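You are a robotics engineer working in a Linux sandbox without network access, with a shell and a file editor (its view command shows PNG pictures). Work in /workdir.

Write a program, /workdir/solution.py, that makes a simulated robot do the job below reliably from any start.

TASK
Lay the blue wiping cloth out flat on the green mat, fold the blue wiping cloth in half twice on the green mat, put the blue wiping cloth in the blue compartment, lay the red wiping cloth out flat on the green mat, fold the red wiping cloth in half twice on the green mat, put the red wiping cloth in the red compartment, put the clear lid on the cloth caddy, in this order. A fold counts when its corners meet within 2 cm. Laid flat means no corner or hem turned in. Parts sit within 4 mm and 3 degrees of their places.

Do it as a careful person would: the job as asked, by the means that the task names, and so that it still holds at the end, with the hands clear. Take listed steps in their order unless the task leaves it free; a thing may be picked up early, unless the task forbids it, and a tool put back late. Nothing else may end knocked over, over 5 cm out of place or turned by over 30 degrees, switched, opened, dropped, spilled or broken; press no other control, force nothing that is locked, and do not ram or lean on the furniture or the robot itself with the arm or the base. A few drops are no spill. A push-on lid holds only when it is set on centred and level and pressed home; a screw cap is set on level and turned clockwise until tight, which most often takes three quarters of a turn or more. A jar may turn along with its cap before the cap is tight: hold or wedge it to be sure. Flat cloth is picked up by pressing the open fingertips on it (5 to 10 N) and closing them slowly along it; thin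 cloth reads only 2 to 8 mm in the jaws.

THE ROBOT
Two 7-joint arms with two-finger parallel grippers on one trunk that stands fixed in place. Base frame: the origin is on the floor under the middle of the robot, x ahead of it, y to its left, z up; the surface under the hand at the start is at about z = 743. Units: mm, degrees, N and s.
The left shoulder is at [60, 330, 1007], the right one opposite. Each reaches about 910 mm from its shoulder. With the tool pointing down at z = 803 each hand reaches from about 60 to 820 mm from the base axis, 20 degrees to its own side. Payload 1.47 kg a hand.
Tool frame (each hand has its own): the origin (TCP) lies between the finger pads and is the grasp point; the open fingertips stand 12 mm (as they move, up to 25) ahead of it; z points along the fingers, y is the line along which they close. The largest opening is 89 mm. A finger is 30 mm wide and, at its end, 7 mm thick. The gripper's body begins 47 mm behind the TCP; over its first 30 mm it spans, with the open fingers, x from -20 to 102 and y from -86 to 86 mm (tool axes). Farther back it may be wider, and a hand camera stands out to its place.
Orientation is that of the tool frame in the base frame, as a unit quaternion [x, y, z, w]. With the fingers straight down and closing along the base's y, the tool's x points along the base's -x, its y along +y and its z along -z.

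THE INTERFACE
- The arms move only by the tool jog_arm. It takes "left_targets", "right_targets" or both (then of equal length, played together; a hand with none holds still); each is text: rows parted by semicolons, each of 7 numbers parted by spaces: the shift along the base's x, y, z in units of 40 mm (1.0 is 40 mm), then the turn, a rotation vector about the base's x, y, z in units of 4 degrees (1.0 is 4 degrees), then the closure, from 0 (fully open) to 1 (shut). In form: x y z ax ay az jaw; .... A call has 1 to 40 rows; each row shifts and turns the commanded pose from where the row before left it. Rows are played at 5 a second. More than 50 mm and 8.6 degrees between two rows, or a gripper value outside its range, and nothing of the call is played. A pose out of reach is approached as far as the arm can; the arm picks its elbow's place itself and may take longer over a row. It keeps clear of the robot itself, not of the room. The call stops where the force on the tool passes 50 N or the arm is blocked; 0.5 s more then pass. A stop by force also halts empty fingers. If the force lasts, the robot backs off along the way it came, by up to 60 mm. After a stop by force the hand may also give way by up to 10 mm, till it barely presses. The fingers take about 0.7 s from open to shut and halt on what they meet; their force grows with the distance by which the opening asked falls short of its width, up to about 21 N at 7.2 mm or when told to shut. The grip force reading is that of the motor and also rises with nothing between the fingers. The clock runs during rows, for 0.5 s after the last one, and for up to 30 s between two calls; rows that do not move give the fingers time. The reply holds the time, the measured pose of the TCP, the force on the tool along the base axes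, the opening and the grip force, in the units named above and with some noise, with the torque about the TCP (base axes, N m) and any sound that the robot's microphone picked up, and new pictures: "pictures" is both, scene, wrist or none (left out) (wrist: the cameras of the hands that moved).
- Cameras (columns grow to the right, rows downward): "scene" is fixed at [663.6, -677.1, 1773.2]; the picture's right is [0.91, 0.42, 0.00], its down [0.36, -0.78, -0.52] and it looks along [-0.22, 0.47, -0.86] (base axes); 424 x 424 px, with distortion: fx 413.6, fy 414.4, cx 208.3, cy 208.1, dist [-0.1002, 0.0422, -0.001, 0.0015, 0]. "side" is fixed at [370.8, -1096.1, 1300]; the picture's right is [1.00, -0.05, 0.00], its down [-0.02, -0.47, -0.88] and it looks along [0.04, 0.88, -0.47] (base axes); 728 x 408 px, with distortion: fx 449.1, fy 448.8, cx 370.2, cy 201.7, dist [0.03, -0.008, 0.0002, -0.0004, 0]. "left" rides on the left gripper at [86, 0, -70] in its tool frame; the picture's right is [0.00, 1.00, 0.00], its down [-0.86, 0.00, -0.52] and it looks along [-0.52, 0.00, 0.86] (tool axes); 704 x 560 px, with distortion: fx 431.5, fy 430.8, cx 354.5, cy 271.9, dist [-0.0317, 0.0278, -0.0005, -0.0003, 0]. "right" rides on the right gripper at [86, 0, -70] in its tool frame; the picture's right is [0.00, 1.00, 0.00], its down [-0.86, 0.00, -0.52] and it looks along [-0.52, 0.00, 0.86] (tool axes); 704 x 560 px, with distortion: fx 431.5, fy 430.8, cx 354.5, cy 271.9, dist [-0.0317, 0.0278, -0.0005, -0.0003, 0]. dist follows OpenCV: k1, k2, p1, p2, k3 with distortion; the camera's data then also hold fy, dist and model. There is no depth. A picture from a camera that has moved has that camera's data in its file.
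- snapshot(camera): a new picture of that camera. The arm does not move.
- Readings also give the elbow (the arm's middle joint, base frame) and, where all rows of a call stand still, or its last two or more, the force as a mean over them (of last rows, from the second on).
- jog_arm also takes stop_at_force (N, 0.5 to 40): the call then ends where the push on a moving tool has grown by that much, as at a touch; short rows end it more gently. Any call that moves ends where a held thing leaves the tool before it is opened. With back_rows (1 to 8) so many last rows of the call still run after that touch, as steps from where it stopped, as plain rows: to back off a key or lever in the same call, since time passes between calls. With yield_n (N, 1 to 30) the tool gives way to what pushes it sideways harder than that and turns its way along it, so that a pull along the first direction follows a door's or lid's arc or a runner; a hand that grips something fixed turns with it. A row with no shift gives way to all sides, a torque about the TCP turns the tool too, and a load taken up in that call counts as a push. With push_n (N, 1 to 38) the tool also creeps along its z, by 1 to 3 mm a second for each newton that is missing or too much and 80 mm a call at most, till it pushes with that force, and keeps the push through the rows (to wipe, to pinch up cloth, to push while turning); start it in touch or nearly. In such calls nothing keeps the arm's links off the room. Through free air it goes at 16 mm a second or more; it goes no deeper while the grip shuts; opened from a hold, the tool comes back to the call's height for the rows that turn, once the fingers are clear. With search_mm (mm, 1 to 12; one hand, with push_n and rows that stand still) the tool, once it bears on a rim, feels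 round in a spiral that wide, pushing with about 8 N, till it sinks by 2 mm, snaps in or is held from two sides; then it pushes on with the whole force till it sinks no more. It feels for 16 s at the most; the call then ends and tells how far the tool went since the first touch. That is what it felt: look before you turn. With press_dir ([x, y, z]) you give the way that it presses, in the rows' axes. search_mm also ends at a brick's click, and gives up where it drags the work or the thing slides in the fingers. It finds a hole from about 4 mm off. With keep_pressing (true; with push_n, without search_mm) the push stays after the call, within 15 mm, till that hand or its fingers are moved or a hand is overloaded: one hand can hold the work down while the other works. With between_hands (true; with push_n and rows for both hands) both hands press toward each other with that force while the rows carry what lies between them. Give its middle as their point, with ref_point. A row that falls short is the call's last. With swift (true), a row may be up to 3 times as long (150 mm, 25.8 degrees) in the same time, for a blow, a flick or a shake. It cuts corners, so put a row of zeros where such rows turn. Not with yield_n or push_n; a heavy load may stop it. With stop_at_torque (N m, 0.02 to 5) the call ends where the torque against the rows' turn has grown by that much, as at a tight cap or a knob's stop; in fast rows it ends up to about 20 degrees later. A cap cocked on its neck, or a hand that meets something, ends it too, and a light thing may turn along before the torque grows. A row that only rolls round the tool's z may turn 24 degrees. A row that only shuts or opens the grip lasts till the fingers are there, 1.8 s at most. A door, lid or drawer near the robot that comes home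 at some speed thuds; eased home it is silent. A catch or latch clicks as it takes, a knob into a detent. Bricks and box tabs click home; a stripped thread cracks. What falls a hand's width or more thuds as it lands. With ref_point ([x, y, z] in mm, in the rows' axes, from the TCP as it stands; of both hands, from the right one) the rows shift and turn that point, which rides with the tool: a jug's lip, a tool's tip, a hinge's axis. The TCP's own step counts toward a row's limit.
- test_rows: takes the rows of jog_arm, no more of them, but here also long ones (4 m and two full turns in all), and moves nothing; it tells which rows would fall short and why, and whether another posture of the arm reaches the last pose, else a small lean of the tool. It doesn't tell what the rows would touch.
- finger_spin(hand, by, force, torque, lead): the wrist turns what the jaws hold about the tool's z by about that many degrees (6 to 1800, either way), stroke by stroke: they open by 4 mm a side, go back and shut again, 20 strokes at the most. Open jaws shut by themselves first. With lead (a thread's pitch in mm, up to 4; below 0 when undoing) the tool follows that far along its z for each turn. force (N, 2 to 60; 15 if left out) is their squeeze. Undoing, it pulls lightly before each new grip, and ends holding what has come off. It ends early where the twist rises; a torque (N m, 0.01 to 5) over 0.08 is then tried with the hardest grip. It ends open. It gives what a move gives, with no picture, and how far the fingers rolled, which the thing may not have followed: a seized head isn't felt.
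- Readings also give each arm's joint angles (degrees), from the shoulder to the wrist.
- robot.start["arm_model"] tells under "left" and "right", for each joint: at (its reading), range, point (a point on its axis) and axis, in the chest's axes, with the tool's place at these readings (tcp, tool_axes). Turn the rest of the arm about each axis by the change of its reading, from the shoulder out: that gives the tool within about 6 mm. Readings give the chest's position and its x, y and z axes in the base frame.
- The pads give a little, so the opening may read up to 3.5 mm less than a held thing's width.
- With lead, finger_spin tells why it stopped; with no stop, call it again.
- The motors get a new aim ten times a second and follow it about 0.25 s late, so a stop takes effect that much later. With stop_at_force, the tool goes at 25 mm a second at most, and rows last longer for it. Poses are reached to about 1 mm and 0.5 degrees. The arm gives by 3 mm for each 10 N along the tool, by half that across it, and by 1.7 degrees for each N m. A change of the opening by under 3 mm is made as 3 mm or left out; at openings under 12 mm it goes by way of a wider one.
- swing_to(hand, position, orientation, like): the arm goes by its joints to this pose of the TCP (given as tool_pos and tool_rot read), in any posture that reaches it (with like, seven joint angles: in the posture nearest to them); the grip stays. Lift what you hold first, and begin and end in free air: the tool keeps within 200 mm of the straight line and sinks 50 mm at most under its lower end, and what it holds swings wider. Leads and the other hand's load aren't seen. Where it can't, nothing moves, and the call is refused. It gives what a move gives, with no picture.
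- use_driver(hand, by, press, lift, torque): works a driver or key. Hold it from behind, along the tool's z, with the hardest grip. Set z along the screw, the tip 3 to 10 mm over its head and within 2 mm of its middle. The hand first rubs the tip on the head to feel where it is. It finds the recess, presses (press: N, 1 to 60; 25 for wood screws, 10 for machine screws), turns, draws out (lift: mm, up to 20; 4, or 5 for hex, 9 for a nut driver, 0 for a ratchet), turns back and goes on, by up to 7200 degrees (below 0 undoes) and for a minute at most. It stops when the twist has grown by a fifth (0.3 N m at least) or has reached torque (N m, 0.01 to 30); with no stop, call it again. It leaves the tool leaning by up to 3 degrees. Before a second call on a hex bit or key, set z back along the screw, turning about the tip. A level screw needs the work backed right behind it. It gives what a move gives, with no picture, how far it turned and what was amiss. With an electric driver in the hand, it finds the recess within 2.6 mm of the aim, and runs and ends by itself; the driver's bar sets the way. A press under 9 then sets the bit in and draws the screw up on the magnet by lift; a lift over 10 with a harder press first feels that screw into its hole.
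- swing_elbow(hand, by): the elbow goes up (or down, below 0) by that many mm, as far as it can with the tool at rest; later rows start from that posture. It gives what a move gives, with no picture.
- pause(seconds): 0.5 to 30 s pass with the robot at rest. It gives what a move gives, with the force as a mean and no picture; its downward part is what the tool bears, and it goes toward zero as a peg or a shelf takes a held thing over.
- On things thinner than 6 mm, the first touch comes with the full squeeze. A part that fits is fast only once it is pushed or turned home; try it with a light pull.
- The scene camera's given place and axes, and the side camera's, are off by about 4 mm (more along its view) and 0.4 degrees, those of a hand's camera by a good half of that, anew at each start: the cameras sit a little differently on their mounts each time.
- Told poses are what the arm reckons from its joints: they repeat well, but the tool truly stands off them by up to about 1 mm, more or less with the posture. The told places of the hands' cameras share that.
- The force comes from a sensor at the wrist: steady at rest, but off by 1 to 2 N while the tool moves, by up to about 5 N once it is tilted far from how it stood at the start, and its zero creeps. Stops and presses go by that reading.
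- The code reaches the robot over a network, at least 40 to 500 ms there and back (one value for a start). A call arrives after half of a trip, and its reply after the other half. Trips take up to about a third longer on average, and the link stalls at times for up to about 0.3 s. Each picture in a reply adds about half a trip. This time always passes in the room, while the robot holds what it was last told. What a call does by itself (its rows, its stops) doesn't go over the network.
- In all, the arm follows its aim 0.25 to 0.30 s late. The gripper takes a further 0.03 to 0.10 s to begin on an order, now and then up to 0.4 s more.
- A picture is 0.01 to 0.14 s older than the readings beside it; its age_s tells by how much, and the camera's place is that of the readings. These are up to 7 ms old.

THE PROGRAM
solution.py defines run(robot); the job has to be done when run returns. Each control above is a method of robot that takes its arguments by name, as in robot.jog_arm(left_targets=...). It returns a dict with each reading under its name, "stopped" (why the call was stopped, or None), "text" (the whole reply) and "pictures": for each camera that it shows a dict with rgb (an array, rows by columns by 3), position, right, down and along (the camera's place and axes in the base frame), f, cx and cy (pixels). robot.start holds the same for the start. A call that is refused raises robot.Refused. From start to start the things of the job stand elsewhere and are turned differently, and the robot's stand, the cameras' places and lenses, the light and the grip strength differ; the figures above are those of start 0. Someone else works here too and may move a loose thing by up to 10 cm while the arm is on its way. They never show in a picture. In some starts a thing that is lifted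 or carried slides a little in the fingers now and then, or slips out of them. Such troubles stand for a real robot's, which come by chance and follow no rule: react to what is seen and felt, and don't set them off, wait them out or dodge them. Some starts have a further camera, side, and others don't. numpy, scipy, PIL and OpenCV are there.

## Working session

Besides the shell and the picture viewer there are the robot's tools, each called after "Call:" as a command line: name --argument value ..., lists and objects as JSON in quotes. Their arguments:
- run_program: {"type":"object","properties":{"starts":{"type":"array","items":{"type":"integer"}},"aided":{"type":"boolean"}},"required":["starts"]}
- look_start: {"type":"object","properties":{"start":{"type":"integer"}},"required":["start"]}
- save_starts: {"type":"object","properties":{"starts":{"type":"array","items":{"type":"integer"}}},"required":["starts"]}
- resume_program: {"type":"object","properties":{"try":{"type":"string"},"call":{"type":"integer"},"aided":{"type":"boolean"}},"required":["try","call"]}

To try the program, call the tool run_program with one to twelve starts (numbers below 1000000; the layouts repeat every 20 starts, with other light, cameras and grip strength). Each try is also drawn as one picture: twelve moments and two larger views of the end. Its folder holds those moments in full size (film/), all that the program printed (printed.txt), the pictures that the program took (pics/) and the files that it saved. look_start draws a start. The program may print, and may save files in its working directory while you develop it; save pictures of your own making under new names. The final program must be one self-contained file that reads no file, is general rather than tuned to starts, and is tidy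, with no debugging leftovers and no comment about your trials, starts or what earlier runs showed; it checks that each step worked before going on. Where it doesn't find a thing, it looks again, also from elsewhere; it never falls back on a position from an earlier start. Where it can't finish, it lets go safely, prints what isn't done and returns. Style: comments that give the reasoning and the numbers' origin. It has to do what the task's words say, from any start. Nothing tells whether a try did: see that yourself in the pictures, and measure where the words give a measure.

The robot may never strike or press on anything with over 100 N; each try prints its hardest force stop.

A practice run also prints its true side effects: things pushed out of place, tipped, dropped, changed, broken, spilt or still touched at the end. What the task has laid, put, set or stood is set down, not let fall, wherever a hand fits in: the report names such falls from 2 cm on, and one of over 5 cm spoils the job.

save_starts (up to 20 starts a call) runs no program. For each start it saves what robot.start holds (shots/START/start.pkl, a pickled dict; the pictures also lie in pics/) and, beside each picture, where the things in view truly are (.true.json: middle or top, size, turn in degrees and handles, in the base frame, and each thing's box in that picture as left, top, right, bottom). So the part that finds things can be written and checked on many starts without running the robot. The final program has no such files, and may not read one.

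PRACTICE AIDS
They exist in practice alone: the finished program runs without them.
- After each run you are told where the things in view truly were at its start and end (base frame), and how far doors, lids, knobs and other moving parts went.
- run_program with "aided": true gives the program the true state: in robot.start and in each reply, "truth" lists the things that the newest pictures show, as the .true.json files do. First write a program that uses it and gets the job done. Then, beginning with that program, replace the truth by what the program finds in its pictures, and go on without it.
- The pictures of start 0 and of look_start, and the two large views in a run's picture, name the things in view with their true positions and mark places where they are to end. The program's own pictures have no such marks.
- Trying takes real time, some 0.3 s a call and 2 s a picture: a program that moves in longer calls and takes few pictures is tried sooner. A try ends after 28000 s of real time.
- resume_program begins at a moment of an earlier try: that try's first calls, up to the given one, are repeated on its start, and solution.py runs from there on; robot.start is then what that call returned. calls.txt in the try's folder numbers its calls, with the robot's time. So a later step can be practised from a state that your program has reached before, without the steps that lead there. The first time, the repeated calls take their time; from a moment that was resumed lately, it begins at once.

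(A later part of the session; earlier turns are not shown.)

```bash
cd /workdir; cat src/c_cloth.py | head -420
```

```text
# ---------------------------------------------------------------- handling cloth

HELD = 1.0          # shut jaws read 0, a pinch of cloth 1.5 or more
DOUBLE = 3.5        # one layer reads 3.2 at most, two mostly read 3.6 or more
JAMMED = 8.5        # more than four layers read: the cloth stands crosswise between the jaws
LAYER = 1.15        # a layer's share of a stack's height
CLEAR = 14.0        # a hem is carried this much over a ramp's top: dragged the wrong way, it would tuck


def yaw_along(hand, way):
    """The yaw that puts the camera on the side `way`, or the nearest that the wrist allows."""
    low, high = YAW_RANGE[hand]
    middle = (low + high) / 2
    yaw = np.degrees(np.arctan2(-way[1], -way[0]))
    return float(np.clip(middle + (yaw - middle + 180) % 360 - 180, low, high))


def ramp(drop, doubt, shallow=4.0):
    """Travel and height of a hand that lays down a cloth that hangs by drop +- doubt.

    A hem tucks under if the cloth is stood on it. So the way falls by only 1 in `shallow`
    while the hem may be touching down. It never gets steeper than 1 in 1, for then the
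    hand would pay out more cloth than it covers ground, and that makes a pleat.
    """
    rod = drop - doubt
    points = [(0.0, drop + doubt)]
    for z, run in ((rod - 6, shallow), (0.8 * rod - 5, 2.0), (35.0, 1.0), (30.0, 3.0)):
        points.append((points[-1][0] + run * (points[-1][1] - z), z))
    return points


def roll_for(yaw, way, lean):
    """The roll that makes the fingertips trail by `lean` when the hand goes along `way`."""
    return lean * np.sign(np.array([-np.sin(np.radians(yaw)), np.cos(np.radians(yaw))]) @ way)


def straddle(anchor, way, yaw, pitch, opening, rise):
    """The pose that has one fingertip at `anchor`, and the other one along `way` from it, `rise` higher."""
    roll = -roll_for(yaw, way, np.degrees(np.arcsin(rise / (max(opening, 20.0) + 5))))
    axes = orientation(yaw, pitch, roll)
    jaw = axes[:, 1] * np.sign(axes[:2, 1] @ way)
    # Of a leaning fingertip, 30 by 7 mm, it is the lowest corner that stands at the anchor's height.
    tip = anchor + opening / 2 * jaw + tip_shortfall(opening) * axes[:, 2]
    return changed(pose(tip, tip[2] + 15 * abs(axes[2, 0]) + 7 * max(jaw[2], 0), yaw, opening, pitch), roll=roll)


class Handling:
    """What the hands can do with a cloth: pinch, hang, stretch, lay down, let go."""

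    def __init__(self, arms):
        self.arms = arms

    def touch(self, poses, press):
        """Set the fingertips down on the cloth; returns poses that push by `press`."""
        arms, down = self.arms, {}
        for h, p in poses.items():
            # Fingertips on cloth stand 2 mm over what it lies on.
            down[h] = changed(p, (0, 0, 2 + arms.dip(h, p) - tip_shortfall(p[6]) - GIVE * press))
        arms.travel({h: changed(p, (0, 0, 14 + GIVE * press)) for h, p in down.items()})
        zero = {h: arms.force(h)[2] for h in poses}
        for _ in range(7):
            arms.move(down, 8.0, hold=1)
            push = {h: arms.force(h)[2] - zero[h] for h in poses}
            down = {h: changed(down[h], (0, 0, GIVE * (f - press) - 0.7 * (f < 1))) for h, f in push.items()}
            if all(max(1.0, 0.8 * press - 1.5) <= f <= press + 6 for h, f in push.items()):
                return down
        raise Trouble("the fingertips do not come to rest on the cloth")

    def closing(self, p, pace):
        """Poses that shut the fingers by `pace` mm a row, with their tips at one height.

        Openings under 12 mm go by way of a wider one, so the steps end at 13. The slight
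        turns keep the rows at their pace: a row that only shuts waits for the fingers.
        """
        along = orientation(*p[3:6])[:, 2]
        widths = [*np.linspace(p[6], 13, int(p[6] / pace)), 0, 0, 0]
        return [changed(p, (tip_shortfall(w) - tip_shortfall(p[6])) * along, opening=w, yaw=p[3] + 0.6 * (k % 2))
                for k, w in enumerate(widths, 1)]

    def pinch(self, holds, opening=36.0, press=4.0, floor=MAT_Z, pace=9.0):
        """Press the open fingertips on the cloth, close them along it, and lift a little.

        A narrow, light pinch takes the top layer alone; by a fold, a firm one takes both.
        """
        poses = {h: pose(xy, floor, yaw, opening, pitch) for h, (xy, yaw, pitch) in holds.items()}
        ways = {h: self.closing(p, pace) for h, p in self.touch(poses, press).items()}
        self.arms.move({h: way + [changed(way[-1], (0, 0, up)) for up in (8, 20)] for h, way in ways.items()})

    def pinch_top(self, holds, inward, press, floor):
        """Pinch the top layer alone: after a miss or a double pinch a hand tries farther `inward`."""
        for tries_left in (2, 1, 0):
            self.pinch(holds, press=press, floor=floor)
            widths = {h: self.arms.width(h) for h in holds if not HELD <= self.arms.width(h) < DOUBLE}
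            if not widths or not tries_left:
                break
            self.let_go(widths, 10.0)
            holds = {h: (holds[h][0] + inward[h], *holds[h][1:]) for h in widths}
            press = 8.0 if min(widths.values()) < HELD else 2.5
        self.check_holds(inward)

    def scoop(self, holds, inward, deep, layers, rows):
        """Take all layers at an edge: one fingertip stands on them, the other sweeps the edge up to it.

        `holds` gives each hand's point on the edge, yaw and pitch.
        """
        arms, opening, heights = self.arms, deep + 5, []
        # Level fingers feel the stack with the inner tip; rolled ones feel the mat with the outer tip.
        for drop, floor in ((0.0, layers * LAYER - 1), (layers * LAYER + 5, -1.5)):
            poses = {h: changed(straddle([*(edge + deep * inward), MAT_Z], -inward, yaw, pitch, opening, -drop), z=MAT_Z + floor)
                     for h, (edge, yaw, pitch) in holds.items()}
            self.touch(poses, 4.0)
            heights.append({h: arms.tip(h)[2] + tip_shortfall(opening) - arms.dip(h, p) for h, p in poses.items()})
        ways = {}
        for h, (edge, yaw, pitch) in holds.items():
            stack = np.clip(heights[0][h] - heights[1][h], 0.65 * layers * LAYER, 8.0)
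            anchor = [*(edge + deep * inward), heights[1][h] + stack - GIVE * 10]
            way = [straddle(anchor, -inward, yaw + 0.6 * (k % 2), pitch, w, -stack - 0.15)
                   for k, w in enumerate([opening, opening, *np.linspace(opening, 13, rows + 1)[1:], 0, 0, 0])]
            ways[h] = way + [changed(way[-1], (0, 0, 12), roll=0.0)] * 2
        arms.move(ways)
        print("     scoop", [np.round([q[h] - MAT_Z for q in heights], 1) for h in holds], [arms.width(h) for h in holds])

    def turn_over(self, goals):
        """Carry a held end in an arc to the goals (place, yaw), leaning toward them.

        The arc is a fifth flatter than a half circle: a taut cloth would draw its bottom along.
        So would a tight fold that has to roll on, and therefore the last 30 mm go straight down.
        """
        arms, ways = self.arms, {}
        near = min(HANDS, key=lambda h: goals[h][0][0])
        # Where the far hand has to lean to reach its goal, the near one gives way.
        for give in range(0, 25, 3):
            for h, (goal, yaw) in goals.items():
                p, way = arms.pose[h], goal - arms.pose[h][:2]
                ways[h] = []
                for part, rise in ((0.1, 0.33), (0.25, 0.6), (0.42, 0.76), (0.6, 0.76), (0.78, 0.64), (0.92, 0.48),
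                                   (1.0, 0.3), (1.0, 0.12), (1.0, 0.0)):
                    to = pose(p[:2] + part * way, MAT_Z + 8 + rise * length(way) / 2, p[3] + part * (yaw - p[3]), 0.0, p[4])
                    to[4:6] += min(1.0, 2 * part) * np.array([-give * (h == near), roll_for(yaw, way, 35.0)])
                    ways[h].append(changed(to, (0, 0, arms.dip(h, to))))
            if min(arms.gap({h: way[k] for h, way in ways.items()}) for k in range(2, 9)) > 9:
                break
        print('     give', give)
        try:
            arms.move(ways, 26.0, hold=1)
        except FellShort:
            # Leaning takes a wrist near its limit, which upright fingers spare it.
            fail()
            arms.move({h: [changed(p, roll=0.0) for p in way[-3:]] for h, way in ways.items()}, 26.0, hold=1)

    def drop_end(self, way):
        """Open and rise, so that the end in the jaws falls over forward."""
        arms = self.arms
        arms.move({h: [changed(p, (*(u * way), up), opening=w, yaw=p[3] + 0.6 * (k % 2)) for k, (u, up, w) in
                       enumerate(((0, 1, 13), (0, 3, 20), (1, 9, 22), (3, 20, 22), (4, 40, 22)))]
                   for h, p in arms.pose.items()})

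    def iron(self, anchors, way, reach, layers):
        """One fingertip holds the cloth down, the other pushes its standing end over and presses it flat."""
        # Height over the cloth, opening, and how much higher the moving fingertip is.
        steps = [(40, 0, 3), (40, 0, 3), (8, 0, 3), (-1, 0, 3), *((-1, w, 3) for w in np.linspace(13, reach, 6)),
                 *[(-2, reach, -0.5)] * 4, (8, reach + 4, 0), (45, reach + 4, 0)]
        ways = {}
        for h, xy in anchors.items():
            yaw, pitch = self.arms.pose[h][3:5]
            ways[h] = [straddle([*xy, MAT_Z + layers + up], way, yaw + 0.6 * (k % 2), pitch, w, rise)
                       for k, (up, w, rise) in enumerate(steps)]
        self.arms.move(ways, 22.0)

    def check_holds(self, hands):
        for h in hands:
            if self.arms.width(h) < HELD:
                raise Trouble("the %s hand holds no cloth" % h)

    def let_go(self, hands, rise=90.0):
        """Open where the hands are; rise slowly until the fingers are off the cloth."""
        self.arms.move({h: [changed(self.arms.pose[h], (0, 0, up), opening=40.0)
                            for up in (1, 2, 10, rise)] for h in hands})

    def spread(self, hands, way):
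        """Undo a pinch at a hem: open while pressing, and draw the hem out along `way`."""
        ways = {}
        for h in hands:
            p = self.arms.pose[h]
            p = changed(p, z=MAT_Z + 2 + self.arms.dip(h, p) - GIVE * 5)
            # The rear finger all but stands on the cloth, while the front one takes the hem along.
            ways[h] = [p] + [changed(p, (*((w / 2 + 8 * w / 44) * np.asarray(way)), -tip_shortfall(w)), opening=w)
                             for w in (13.0, 21.0, 29.0, 37.0, 44.0, 44.0)]
            ways[h] += [changed(ways[h][-1], (0, 0, up)) for up in (8, 90)]
        self.arms.move(ways)

    def slip_off(self, hands, way):
        """Let go of a fold with leaning fingers: forward first, or they would flick it back."""
        self.arms.move({h: [changed(self.arms.pose[h], (*(u * np.asarray(way)), up), opening=18.0)
                            for u, up in ((1, 1), (3, 2), (14, 5), (30, 14), (36, 80))] for h in hands})

    def stretch(self, most):
        """Part the hands until the cloth is taut, or to `most`; returns how far apart they may stay."""
        arms = self.arms
        line = (arms.pose["left"] - arms.pose["right"])[:2]
        if length(line) > most - 10:
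            return length(line)
        part = (most - length(line)) / 2 * unit(line)
        taut = arms.move({h: changed(arms.pose[h], (*(OUTWARD[h] * part), 15)) for h in HANDS}, 3.7, stop_at_force=3.5)
        self.check_holds(HANDS)
        # A stop comes 0.25 s late, which is about 4 mm for each hand.
        return length((arms.pose["left"] - arms.pose["right"])[:2]) - 8 * taut

    def carry_pair(self, middle, z, span, yaws=None, lean=0.0):
        """Lift a cloth by both hands, `span` apart, to hang along y.

        The hands turn with the line between them, unless their yaws are given.
        """
        arms = self.arms
        left, right = arms.pose["left"][:2], arms.pose["right"][:2]
        here, turn = (left + right) / 2, np.arctan2(*(left - right))
        yaws = yaws or {h: arms.pose[h][3] + np.degrees(turn) for h in HANDS}
        # A camera between the hands needs 200 mm of span and two need 240; else their hands lean apart.
        inward = [h for h in HANDS if abs(yaws[h]) < 180]
        pitch = {h: np.clip(0.6 * (160 + 40 * len(inward) - span), 0, 28) * (h in inward) for h in HANDS}
        ways = {h: [] for h in HANDS}
        for part, rise in ((0.0, 0.08), (0.2, 0.6), (0.45, 0.92), (0.75, 1.0), (1.0, 1.0)):
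            line = np.array([np.sin(turn * (1 - part)), np.cos(turn * (1 - part))])
            for h in HANDS:
                p = arms.pose[h]
                to = pose(here + part * (middle - here) + OUTWARD[h] * span / 2 * line, p[2] + rise * (z - p[2]),
                          p[3] + part * (yaws[h] - p[3]), 0.0, p[4] + min(1.0, 0.5 + rise) * (pitch[h] - p[4]) if pitch[h] > p[4] else p[4] + part * (pitch[h] - p[4]))
                ways[h].append(changed(to, roll=part * roll_for(yaws[h], (1, 0), lean)))
        arms.move(ways, 46.0, hold=2)
        self.check_holds(HANDS)

    def lay(self, hands, way, points, land=2.0, step=28.0, back=12.0):
        """Draw a hanging cloth down along `way` by a ramp of (travel, height) points."""
        arms, way = self.arms, np.asarray(way, float)
        # Going back while landing leaves slack, so that the held part is not pulled under.
        end = points[-1][0]
        points = [*points, (end - back / 3, 22), (end - back * 2 / 3, 16), (end - back, land + 2), (end - back, land)]
        ways = {h: [changed(arms.pose[h], (*(u * way), 0), z=MAT_Z + z) for u, z in points] for h in hands}
        arms.move({h: [changed(p, (0, 0, arms.dip(h, ways[h][-1]))) for p in ways[h]] for h in hands}, step)
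        self.check_holds(hands)
```

```bash
cd /workdir; sed -n 268,420p src/d_job.py
```

```text
            # The cloth has to trail on the side that it lies on now, or the held hem turns over.
            for way in ways:
                spot = dict(zip(("right", "left"), spots[::way]))
                turn = np.degrees(np.arctan2(*(way * edge)))
                if abs(turn) > 105 or not all(arms.reaches(h, spot[h]) for h in HANDS):
                    continue
                for rank, ends in enumerate(((90, -270), (90, -90), (270, -90), (270, -270))):
                    yaws = {h: end - turn for h, end in zip(HANDS, ends)}
                    if (all(YAW_RANGE[h][0] <= yaws[h] <= YAW_RANGE[h][1] for h in HANDS)
                            and arms.gap({h: pose(spot[h], MAT_Z, yaws[h], 36.0) for h in HANDS}) > 10):
                        options.append((doubt + abs(turn) / 45 + rank / 4 + 3 * repeats,
                                        {h: (spot[h], yaws[h], 0.0) for h in HANDS}, way, repeats))
        return min(options, key=lambda o: o[0])[1:] if options else None

    def lay_by_hem(self, holds, way, repeats, inset, press):
        """Take a hem by both ends and lay the cloth down anew; the rest falls open."""
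        arms, hands = self.arms, self.hands
        line = unit(holds["left"][0] - holds["right"][0])
        inward = {h: 10 * (way * across(line) - OUTWARD[h] * line) for h in HANDS}
        hands.pinch_top(holds, inward, press, min(self.floor(hold[0]) for hold in holds.values()))
        span = length((arms.pose["left"] - arms.pose["right"])[:2]) - 1
        # The pinch takes up 18 mm on its inner side.
        self.lay_pair(way, ramp(SIDE - 18 - inset[1], 14), span, step=40.0, back=6.0)
        hands.spread(HANDS, (way, 0))
        self.hem = (self.hint[0] + [45 * way, 0], repeats + 1)

    def on_mat(self, cloth):
        return bool((abs(cloth.outline - self.mat) < self.mat_size / 2 + 3).all())

    def is_open(self, cloth):
        return cloth.whole and self.on_mat(cloth) and cloth.area > OPEN and abs(cloth.box()[1][1]) < 0.3

    def is_square(self, cloth):
        """So little slack or shear that the first fold will meet.

        Creases that no lay takes out shorten a side for good, so each lay that leaves it
        as it was makes the check a little milder.
        """
        tips, mild = cloth.tips(), self.near_misses
        # A corner that is cut off says nothing about its sides, so there their crossing counts.
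        cut = np.array([np.linalg.norm(cloth.outline - end, axis=1).min() for end in cloth.square()])
        tips[cut > 11] = cloth.square()[cut > 11]
        sides = np.linalg.norm(np.roll(tips, -1, 0) - tips, axis=1)
        # The diagonals differ by 1.41 times the shear from one side to the other.
        shear = (length(tips[0] - tips[2]) - length(tips[1] - tips[3])) / np.sqrt(2)
        return sides.max() > SIDE - 11 - mild and np.ptp(sides) < 11 + 2 * mild and abs(shear) < 10 + 2 * mild

    def is_flat(self, cloth):
        """Open and square, with no corner or hem turned in; blur and a wavy hem make up 7 mm of either measure."""
        if not self.is_open(cloth):
            return False
        cut, dent = cloth.flaws()
        mild = self.near_misses + 2 * bool(self.smoothed)
        return self.is_square(cloth) and cut < min(9.5 + mild, 15) and dent < min(14 + mild, 20)

    def smooth_corner(self, cloth):
        """Iron outward a corner that a crease holds up, which no lay would do. Returns whether there was one."""
        for end in cloth.square():
            cut, out = np.linalg.norm(cloth.outline - end, axis=1).min(), unit(end - cloth.centre)
            hand = "left" if end[1] > self.mat[1] else "right"
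            # Turned in all the way, its tip is twice the cut from its place; the fingers stand 14 mm behind that.
            reach = max(2 * cut + 14, 44.0)
            if 9 < cut < 32 and all(length(end - done) > 60 for done in self.smoothed):
                self.smoothed.append(end)
                yaw = yaw_for(hand, across(out), self.arms.pose[hand][3])
                self.make_room(hand)
                self.arms.travel({hand: pose(end - reach * out, MAT_Z + 45, yaw)})
                self.hands.iron({hand: end - reach * out}, out, reach - 14, 1)
                return True
        return False

    def flatten(self, colour, cloth, folds):
        """One step toward a flat cloth: lay it by a hem, or unfurl it if none shows or that does not help."""
        if self.is_open(cloth) and self.is_square(cloth) and self.smooth_corner(cloth):
            return
        # Of a failed first fold the near side is a hem; the far one only looks like one.
        # Over a second layer the pinch is light and farther in, where it takes the top one alone.
        ways, inset, press = ((-1,), (34, 44), 3.0) if folds == 1 else ((1, -1), (22, 30), 5.0)
        # Of a cloth that covers under 60 % of its size, straight runs are folds more often than hems.
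        holds = self.hem_holds(cloth, ways, inset) if folds == 1 or cloth.area > 0.6 * SEEN ** 2 else None
        self.misses = self.misses + 1 if cloth.area < OPEN else 0
        self.near_misses += self.is_open(cloth)
        if folds > 1:
            self.hint = (cloth.square()[0], 0.05)  # where a packet has its own corners
        if holds is None or self.misses > 2:
            self.misses, self.hem = 0, (np.zeros(2), 0)
            self.unfurl(colour, cloth)
        else:
            self.places[colour] = self.middle
            self.lay_by_hem(*holds, inset, press)

    # ---- folding

    def fold_first(self, cloth):
        """Lift the cloth along its middle line, so that the halves hang together, and lay it down."""
        hands, ends = self.hands, cloth.square()
        left, right = (ends[0] + ends[1]) / 2, (ends[2] + ends[3]) / 2
        line = unit(right - left)
        left, right = (cloth.halfway(p, line) for p in (left + 23 * line, right - 23 * line))
        line = unit(right - left)
        hands.pinch({"left": (left, yaw_along("left", line), 0.0), "right": (right, yaw_along("right", line), 0.0)}, press=7.0)
        hands.check_holds(HANDS)
        points = ramp(SIDE / 2 - 10, 10, 3.0)
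        end = np.clip(500, self.mat[0] - 25, self.mat[0] + 55)
        hands.carry_pair(np.array([end - points[-1][0], self.middle[1]]), MAT_Z + points[0][1] + CLEAR,
                         length(right - left) + 3, lean=35.0)
        hands.lay(HANDS, (1, 0), points, land=9.0, step=24.0, back=0.0)
        hands.slip_off(HANDS, (1, 0))
        return np.array([end - 50, self.middle[1]])

    def fold_second(self, strip):
        """Turn the strip's right end over onto its left end, which stays where it lies.

        Only a scoop takes both layers. It leaves a kink that makes the last 15 mm stand up,
        so that end is ironed afterward.
        """
        arms, hands, ends = self.arms, self.hands, strip.square()
        first, last = unit(ends[2] - ends[3]), unit(ends[1] - ends[0])
        inward = unit(ends[0] - ends[3] + ends[1] - ends[2])
        # The far side goes to the hand whose shoulder is nearer. The hands lean apart to find room.
        far, near = HANDS if self.mat[1] > 20 else HANDS[::-1]
        start = {near: ends[3] + V['inset'] * first, far: ends[2] - 18 * first}
        goal = {h: ends[0] + (V['inset'] + length(start[h] - start[near])) * last for h in HANDS}
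        yaws = {near: yaw_along(near, -first), far: yaw_along(far, first)}
        if abs(arms.reading[near + "_joint angles"][2]) > 90:
            self.make_room(near)
            arms.unwind(near)
        hands.scoop({h: (start[h], yaws[h], -17.0) for h in HANDS}, inward, 47.0, 2, V["rows"])
        hands.check_holds(HANDS)
        # The outer layer loses 15 mm to the fold and the kink, so the inner one is laid half of that beyond the end.
        goal = {h: xy - (47 - V["over"]) * inward for h, xy in goal.items()}
        hands.turn_over({near: (goal[near], yaw_along(near, -last)), far: (goal[far], yaw_along(far, last))})
        hands.check_holds(HANDS)
        hands.drop_end(inward)
        hands.iron({h: xy - V["anchor"] * inward for h, xy in goal.items()}, inward, 33 + V["anchor"], 4)
        arms.move({far: changed(arms.pose[far], (60, 0, 30)), near: changed(arms.pose[near], (-60, 0, 30))})
        return ends.mean(0) + SIDE / 4 * inward

    def take_packet(self, packet):
        """Scoop a packet up by its last fold; returns how long it trails from the fingers."""
        ends = packet.square()
        back, line = (ends[2] + ends[3]) / 2, unit(ends[2] - ends[3])
        self.hands.scoop({"right": (back, yaw_along("right", line), 0.0)}, across(line), V["sdeep"], 4, V["srows"])
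        if self.arms.width("right") < 3.0:
            self.hands.let_go(["right"])
            raise Trouble("the fingers hold only a part of the packet")
        return length((ends[0] + ends[1]) / 2 - back) - V["sdeep"] + 5

    def is_strip(self, cloth):
        if not (cloth.whole and self.on_mat(cloth) and abs(cloth.box()[1][1]) < 0.3
                and (abs(cloth.box()[2] - [SEEN / 2, SEEN]) < 16).all()):
            return False
        ends = cloth.square()
```

```bash
cd /workdir; cat src/a_motion.py
```

```text
"""Lay out, fold twice and stow two wiping cloths, then put the lid on their caddy.

Units are mm, degrees and N, in the base frame. A pose is
[x, y, z of the shut fingertips, yaw, pitch, roll, opening].
"""
from itertools import product

import cv2
import numpy as np
from scipy.ndimage import map_coordinates, maximum_filter
from scipy.spatial.transform import Rotation

HANDS = ("left", "right")
OTHER = {"left": "right", "right": "left"}
OUTWARD = {"left": 1.0, "right": -1.0}
MAT_Z = 743.0       # top of the mat, as the task gives it
TABLE_Z = 740.0     # the mat is 3 mm thick
TRAVEL_Z = 840.0    # clears the caddy's rim (50 mm) and a crumpled cloth (60 mm)
TIP = 24.5          # shut fingertips ahead of the TCP
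CAMERA = np.array([86.0, 0.0, -70.0 - TIP])  # hand camera from the fingertips, tool axes
LOOK_PITCH = 31.2   # the camera leans by this much, so this pitch points it straight down
REACH = 632.0       # shoulder to wrist: the links add up to 649, less a margin
GIVE = 0.33         # mm that the arm gives along the tool for each N
# Yaws that joint 7 allows (its range is 350 degrees, the middle is not at yaw 0).
YAW_RANGE = {"left": (-15.0, 300.0), "right": (-300.0, 15.0)}
# Side by side the hands point their cameras the same way: facing cameras would meet.
PAIR_YAW = {"left": 90.0, "right": -270.0}
# Joint angles of either arm with its elbow up, well inside all limits (the arms are mirror images).
EASY_POSTURE = [45.0, -40.0, -35.0, 138.0, -22.0, 78.0, -158.0]


class Trouble(Exception):
    """A step did not work; the caller lets go, looks again and starts it anew."""


class FellShort(Trouble):
    """An arm met a joint's limit or its own body."""


class Lost(Trouble):
    """A thing is not to be found, wherever the cameras look."""


# ---------------------------------------------------------------- geometry

def unit(v):
    v = np.asarray(v, float)
    return v / max(np.linalg.norm(v), 1e-9)


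def length(v):
    return float(np.linalg.norm(v))


def across(v):
    """v turned by 90 degrees in the table's plane."""
    return np.array([-v[1], v[0]])


def heading(turn):
    return np.array([np.cos(np.radians(turn)), np.sin(np.radians(turn))])


def pose(xy, z, yaw, opening=0.0, pitch=0.0):
    return np.array([xy[0], xy[1], z, yaw, pitch, 0.0, opening], float)


def changed(p, by=(0, 0, 0), **fields):
    p = np.array(p, float)
    for name, value in fields.items():
        p[("x", "y", "z", "yaw", "pitch", "roll", "opening").index(name)] = value
    p[:3] += by
    return p


FINGERS_DOWN = np.diag([-1.0, 1.0, -1.0])


def orientation(yaw, pitch, roll):
    """The roll is about a level line and the pitch about the jaws' own axis, so a held ridge stays level."""
    return FINGERS_DOWN @ Rotation.from_euler("ZXY", [-yaw, roll, pitch], degrees=True).as_matrix()


def yaw_for(hand, ridge, near):
    """The yaw next to `near` that lays the fingers' width along the line `ridge`."""
    low, high = YAW_RANGE[hand]
    yaws = np.degrees(np.arctan2(ridge[1], ridge[0])) + 180.0 * np.arange(-3, 4)
    yaws = yaws[(yaws >= low) & (yaws <= high)]
    return float(yaws[np.argmin(abs(yaws - near))])


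def tip_shortfall(opening):
    """How far open fingertips stand behind shut ones: they swing on 55 mm links."""
    return TIP + 30.0 - np.sqrt(55.0 ** 2 - (opening / 2 - 9.0) ** 2)


def hand_balls(tcp, axes, opening):
    """The hand as balls (centres, radii): fingers, body, camera, its strut, box, wrist."""
    half = opening / 2
    balls = np.array([
        [0, half + 6, 5, 19], [0, -half - 6, 5, 19], [0, half + 22, -40, 22],
        [0, -half - 22, -40, 22], [0, 22, -70, 40], [0, -22, -70, 40], [0, 0, -125, 52],
        [88, 0, -78, 22], [58, 0, -105, 14], [-48, 0, -95, 27], [0, 0, -185, 46],
        [0, 0, -245, 52], [0, 0, -280, 52]], float)
    return tcp + balls[:, :3] @ axes.T, balls[:, 3]


# ---------------------------------------------------------------- motion

class Arms:
    """Turns poses into jog rows and keeps the two hands off each other."""

    def __init__(self, robot):
        self.robot = robot
        self.reading = dict(robot.start)
        self.shoulder = {h: np.array([60.0, 330.0 * s, 1007.0]) for h, s in zip(HANDS, (1, -1))}
        self.pose, self.aim = {}, {}
        self.camera_error = {h: np.zeros(2) for h in HANDS}  # along the picture's right and down
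        for hand in HANDS:
            width = self.width(hand)
            self.pose[hand] = pose((0, 0), 0, 0, width if width > 12 else 0.0)
            self.resync(hand)

    def width(self, hand):
        return self.reading[hand + "_grip_width"]

    def force(self, hand):
        return np.array(self.reading[hand + "_contact_force"], float)

    def axes(self, hand):
        return Rotation.from_quat(self.reading[hand + "_tool_rot"]).as_matrix()

    def tip(self, hand):
        return np.array(self.reading[hand + "_tool_pos"]) + TIP * self.axes(hand)[:, 2]

    def resync(self, hand):
        """After a stop the rows go on from where the hand is, not from where it was sent."""
        axes, force, p = self.axes(hand), self.force(hand), self.pose[hand]
        p[:3] = self.tip(hand) - GIVE / 2 * (force + axes[:, 2] * (force @ axes[:, 2]))
        turn, p[5], p[4] = Rotation.from_matrix(FINGERS_DOWN @ axes).as_euler("ZXY", degrees=True)
        # Joint 7 reads about -135 at yaw 0; that tells which full turn the yaw is in.
        rough = OUTWARD[hand] * (self.reading[hand + "_joint angles"][6] + 135.0)
        p[3] = rough + (-turn - rough + 180) % 360 - 180
        self.aim[hand] = (p[:3] - TIP * axes[:, 2], axes)

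    def stretch_of(self, hand, tip, axes):
        """Shoulder to wrist. The wrist lies 247 behind the TCP and 76 off the tool's axis."""
        v = self.shoulder[hand] - (tip - (TIP + 247.0) * axes[:, 2])
        along = v @ axes[:, 2]
        return np.hypot(along, np.sqrt(max(v @ v - along ** 2, 0.0)) - 76.0)

    def reaches(self, hand, xy):
        """Whether the hand gets to the table there with its fingers straight down."""
        away = length(np.asarray(xy) - self.shoulder[hand][:2])
        return away > 170 and self.stretch_of(hand, np.array([*xy, MAT_Z]), FINGERS_DOWN) <= REACH

    def frame(self, hand, p):
        """TCP and axes of a pose. Beyond the reach, the fingers lean outward to get there."""
        axes = orientation(*p[3:6])
        if self.stretch_of(hand, p[:3], axes) > REACH:
            hinge = np.cross(unit([*(p[:2] - self.shoulder[hand][:2]), 0]), [0, 0, 1])
            low, high = 0.0, np.radians(50)
            for _ in range(9):
                lean = (low + high) / 2
                leant = Rotation.from_rotvec(hinge * lean).as_matrix() @ axes
                low, high = (lean, high) if self.stretch_of(hand, p[:3], leant) > REACH else (low, lean)
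            axes = leant
        return p[:3] - TIP * axes[:, 2], axes

    def dip(self, hand, p):
        """How far the lowest corner of leaning fingertips (30 by 5 mm) lies under their middle."""
        return float(abs(self.frame(hand, p)[1][2, :2]) @ [15, p[6] / 2 + 5])

    def gap(self, poses):
        """Free space between the hands; a hand that is not named stays where it is."""
        both = {**self.pose, **poses}
        (a, ra), (b, rb) = (hand_balls(*self.frame(h, both[h]), both[h][6]) for h in HANDS)
        return float((np.linalg.norm(a[:, None] - b, axis=2) - ra[:, None] - rb).min())

    def plan(self, ways, step, hold):
        """Rows (one pose for each hand) through the waypoints, `step` mm apart at most."""
        ways = {h: np.atleast_2d(np.array(w, float)) for h, w in ways.items()}
        rows, at = [], {h: self.pose[h] for h in ways}
        for i in range(max(map(len, ways.values()))):
            to = {h: w[min(i, len(w) - 1)] for h, w in ways.items()}
            count = 1
            for h in ways:
                lean = [Rotation.from_matrix(self.frame(h, p)[1] @ orientation(*p[3:6]).T)
                        for p in (at[h], to[h])]
                turn = length((to[h] - at[h])[3:6]) + 1.5 * np.degrees((lean[0] * lean[1].inv()).magnitude())
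                # A row may be 50 mm and 8.6 degrees long.
                count = max(count, length((to[h] - at[h])[:3]) / step, turn / 8.0)
            count = int(np.ceil(count - 1e-6))
            rows += [{h: at[h] + (to[h] - at[h]) * k / count for h in ways} for k in range(1, count + 1)]
            at = to
        return rows + [at] * hold

    def is_clear(self, rows):
        limit = min(6.0, self.gap({}) - 1.0)
        return all(self.gap(row) >= limit for row in rows)

    def jog_rows(self, rows):
        """Rows as numbers for jog_arm, with the frames they lead to; long ones are split."""
        out, aim = [], dict(self.aim)
        for row in rows:
            goal = {h: self.frame(h, p) for h, p in row.items()}
            steps = {h: (tcp - aim[h][0], Rotation.from_matrix(axes @ aim[h][1].T).as_rotvec(degrees=True))
                     for h, (tcp, axes) in goal.items()}
            parts = int(max(max(length(s) / 49.5, length(t) / 8.5) for s, t in steps.values())) + 1
            numbers = {h: [*(s / 40 / parts), *(t / 4 / parts), np.clip(1 - row[h][6] / 89, 0, 1)]
                       for h, (s, t) in steps.items()}
            for k in range(1, parts + 1):
                frames = {h: (aim[h][0] + s * k / parts,
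                              Rotation.from_rotvec(t * k / parts, degrees=True).as_matrix() @ aim[h][1])
                          for h, (s, t) in steps.items()}
                out.append((row, numbers, frames))
            aim.update(goal)
        return out

    def move(self, ways, step=44.0, hold=0, checked=True, **options):
        """Play the waypoints of one hand or both. Returns whether a touch ended the call."""
        rows = self.plan(ways, step, hold)
        if checked and not self.is_clear(rows):
            raise Trouble("the hands would touch each other")
        rows = self.jog_rows(rows)
        for first in range(0, len(rows), 40):
            part = rows[first:first + 40]
            targets = {h + "_targets": ";".join(" ".join("%.5f" % v for v in numbers[h])
                                                for _, numbers, _ in part) for h in ways}
            reply = self.robot.jog_arm(**targets, **options)
            self.reading.update(reply)
            astray = False
            for h in ways:
                self.pose[h], self.aim[h] = part[-1][0][h].copy(), part[-1][2][h]
                turned = np.degrees(Rotation.from_matrix(self.axes(h) @ self.aim[h][1].T).magnitude())
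                off = length(self.tip(h) - self.pose[h][:3]) - GIVE * length(self.force(h))
                if reply["stopped"] or off > 6 or turned > 4 or "push_n" in options:
                    self.resync(h)
                    astray = astray or off > 15 or turned > 20
            if reply["stopped"] and "stop_at_force" in options:
                return True
            if reply["stopped"]:
                raise Trouble(reply["stopped"])
            if astray:
                raise FellShort("an arm fell short of its way")
        return False

    def shift(self, hands, by=(0, 0, 0), step=44.0, hold=0, **fields):
        self.move({h: changed(self.pose[h], by, **fields) for h in hands}, step, hold)

    def spin(self, hand, yaw):
        """Turn an empty upright hand on the spot: rows that only roll may be 24 degrees."""
        p = self.pose[hand]
        count = int(abs(yaw - p[3]) / 23) + 1
        rows = [{hand: changed(p, yaw=y)} for y in np.linspace(p[3], yaw, count + 1)[1:]]
        upright = self.aim[hand][1][2, 2] < -0.9999 and self.frame(hand, p)[1][2, 2] < -0.9999
        if upright and self.is_clear(rows):
            row = "0 0 0 0 0 %.5f %.5f" % ((yaw - p[3]) / count / 4, np.clip(1 - p[6] / 89, 0, 1))
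            turn = Rotation.from_euler("z", yaw - p[3], degrees=True).as_matrix()
            self.reading.update(self.robot.jog_arm(**{hand + "_targets": ";".join([row] * count)}))
            self.pose[hand], self.aim[hand] = rows[-1][hand], (self.aim[hand][0], turn @ self.aim[hand][1])
            if self.reading["stopped"] or length(self.axes(hand) - self.aim[hand][1]) > 0.1:
                self.resync(hand)

    def raise_elbows(self, hands=HANDS):
        """To spare a far turned wrist an arm drops its elbow inward, into the other arm's way."""
        for hand in hands:
            self.reading.update(self.robot.swing_elbow(hand=hand, by=250.0))

    def part(self):
        """Hands that stand in each other's way go straight apart, the upper one upward too."""
        apart = unit([*(self.pose["left"] - self.pose["right"])[:2], 0.0] + np.array([0.0, 30.0, 0.0]))
        upper = max(HANDS, key=lambda h: self.pose[h][2])
        for h in (upper, OTHER[upper]):
            if self.pose[h][6] > 0 or self.width(h) < 1:
                rise = [0, 0, 60 if h == upper else 0] if self.pose[h][2] > TRAVEL_Z - 15 else [0, 0, 90]
                self.move({h: [changed(self.pose[h], rise), changed(self.pose[h], OUTWARD[h] * 160 * apart + rise)]},
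                          25.0, checked=False, stop_at_force=15.0)

    def wound_up(self, hand):
        """Whether the arm has drifted toward the limits of its shoulder, upper arm, forearm or wrist."""
        joints = self.reading[hand + "_joint angles"]
        return abs(joints[0]) > 152 or abs(joints[2]) > 163 or abs(joints[4]) > 100 or joints[5] < 0

    def unwind(self, hand):
        """Swing a hand to its own side, into an easy posture, and no lower than it is."""
        if self.pose[hand][2] < 940:
            self.shift([hand], z=950.0)
        place = [380.0, 330.0 * OUTWARD[hand], max(1010.0, float(self.pose[hand][2]) + TIP)]
        try:
            self.reading.update(self.robot.swing_to(
                hand=hand, position=place, orientation=[0.0, 1.0, 0.0, 0.0], like=EASY_POSTURE))
        except self.robot.Refused:
            self.raise_elbows([hand])
        self.resync(hand)

    def travel(self, goals):
        """Take empty hands to their goals; an arm that falls short tries on in another posture."""
        for attempt in range(3):
            # The upper hand goes first: it is in the other's way up.
            for h in sorted(goals, key=lambda h: -self.pose[h][2]):
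                if attempt == 2 or self.wound_up(h):
                    self.unwind(h)
            try:
                return self.travel_once(goals)
            except FellShort:
                if attempt == 2:
                    raise
                self.raise_elbows()

    def travel_once(self, goals):
        """Go over everything on the table, or straight if the goal is close by."""
        low = [h for h in goals if self.pose[h][2] < TRAVEL_Z - 15]
        if low and any(abs(goals[h][3] - self.pose[h][3]) > 110 for h in low):
            self.shift(low, z=TRAVEL_Z)
        for h, goal in goals.items():
            if abs(goal[3] - self.pose[h][3]) > 110:
                self.spin(h, goal[3])

        def way(h):
            here, goal = self.pose[h], goals[h]
            if length((goal - here)[:4]) < 25:
                return [goal]
            points = [changed(here, z=TRAVEL_Z)] if here[2] < TRAVEL_Z - 15 else []
            return points + ([changed(goal, z=TRAVEL_Z)] if goal[2] < TRAVEL_Z - 15 else []) + [goal]

        def is_free(first):
            rows = self.plan({first: way(first)}, 46.0, 0)
            return self.is_clear(rows + [{**rows[-1], **row} for row in self.plan({OTHER[first]: way(OTHER[first])}, 46.0, 0)])

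        if len(goals) == 1 or self.is_clear(self.plan({h: way(h) for h in goals}, 46.0, 0)):
            self.move({h: way(h) for h in goals}, 46.0)
            return
        # One after the other. The hand that is nearer to its goal begins, or the other arm would get under it.
        for h in sorted(goals, key=lambda h: (not is_free(h), length((goals[h] - self.pose[h])[:2]))):
            self.move({h: way(h)}, 46.0)

    def picture(self, camera):
        reply = self.robot.snapshot(camera=camera)
        self.reading.update(reply)
        shot = dict(reply["pictures"][camera])
        if camera in HANDS:
            shot["hand"] = (self.tip(camera), self.axes(camera), self.width(camera))
            shot["position"] = shot["position"] - self.camera_error[camera] @ [shot["right"], shot["down"]]
        return shot


def look_pose(xy, height, yaw):
    """Puts the hand's camera `height` over xy, looking straight down past open fingers."""
    # The fingers stand in one side of the picture; the shift moves xy away from them.
    xy = np.asarray(xy) + 0.09 * height * np.array([np.cos(np.radians(yaw)), np.sin(np.radians(yaw))])
    tip = np.array([*xy, MAT_Z + height]) - orientation(yaw, LOOK_PITCH, 0) @ CAMERA
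    return pose(tip, tip[2], yaw, 89.0, LOOK_PITCH)
```

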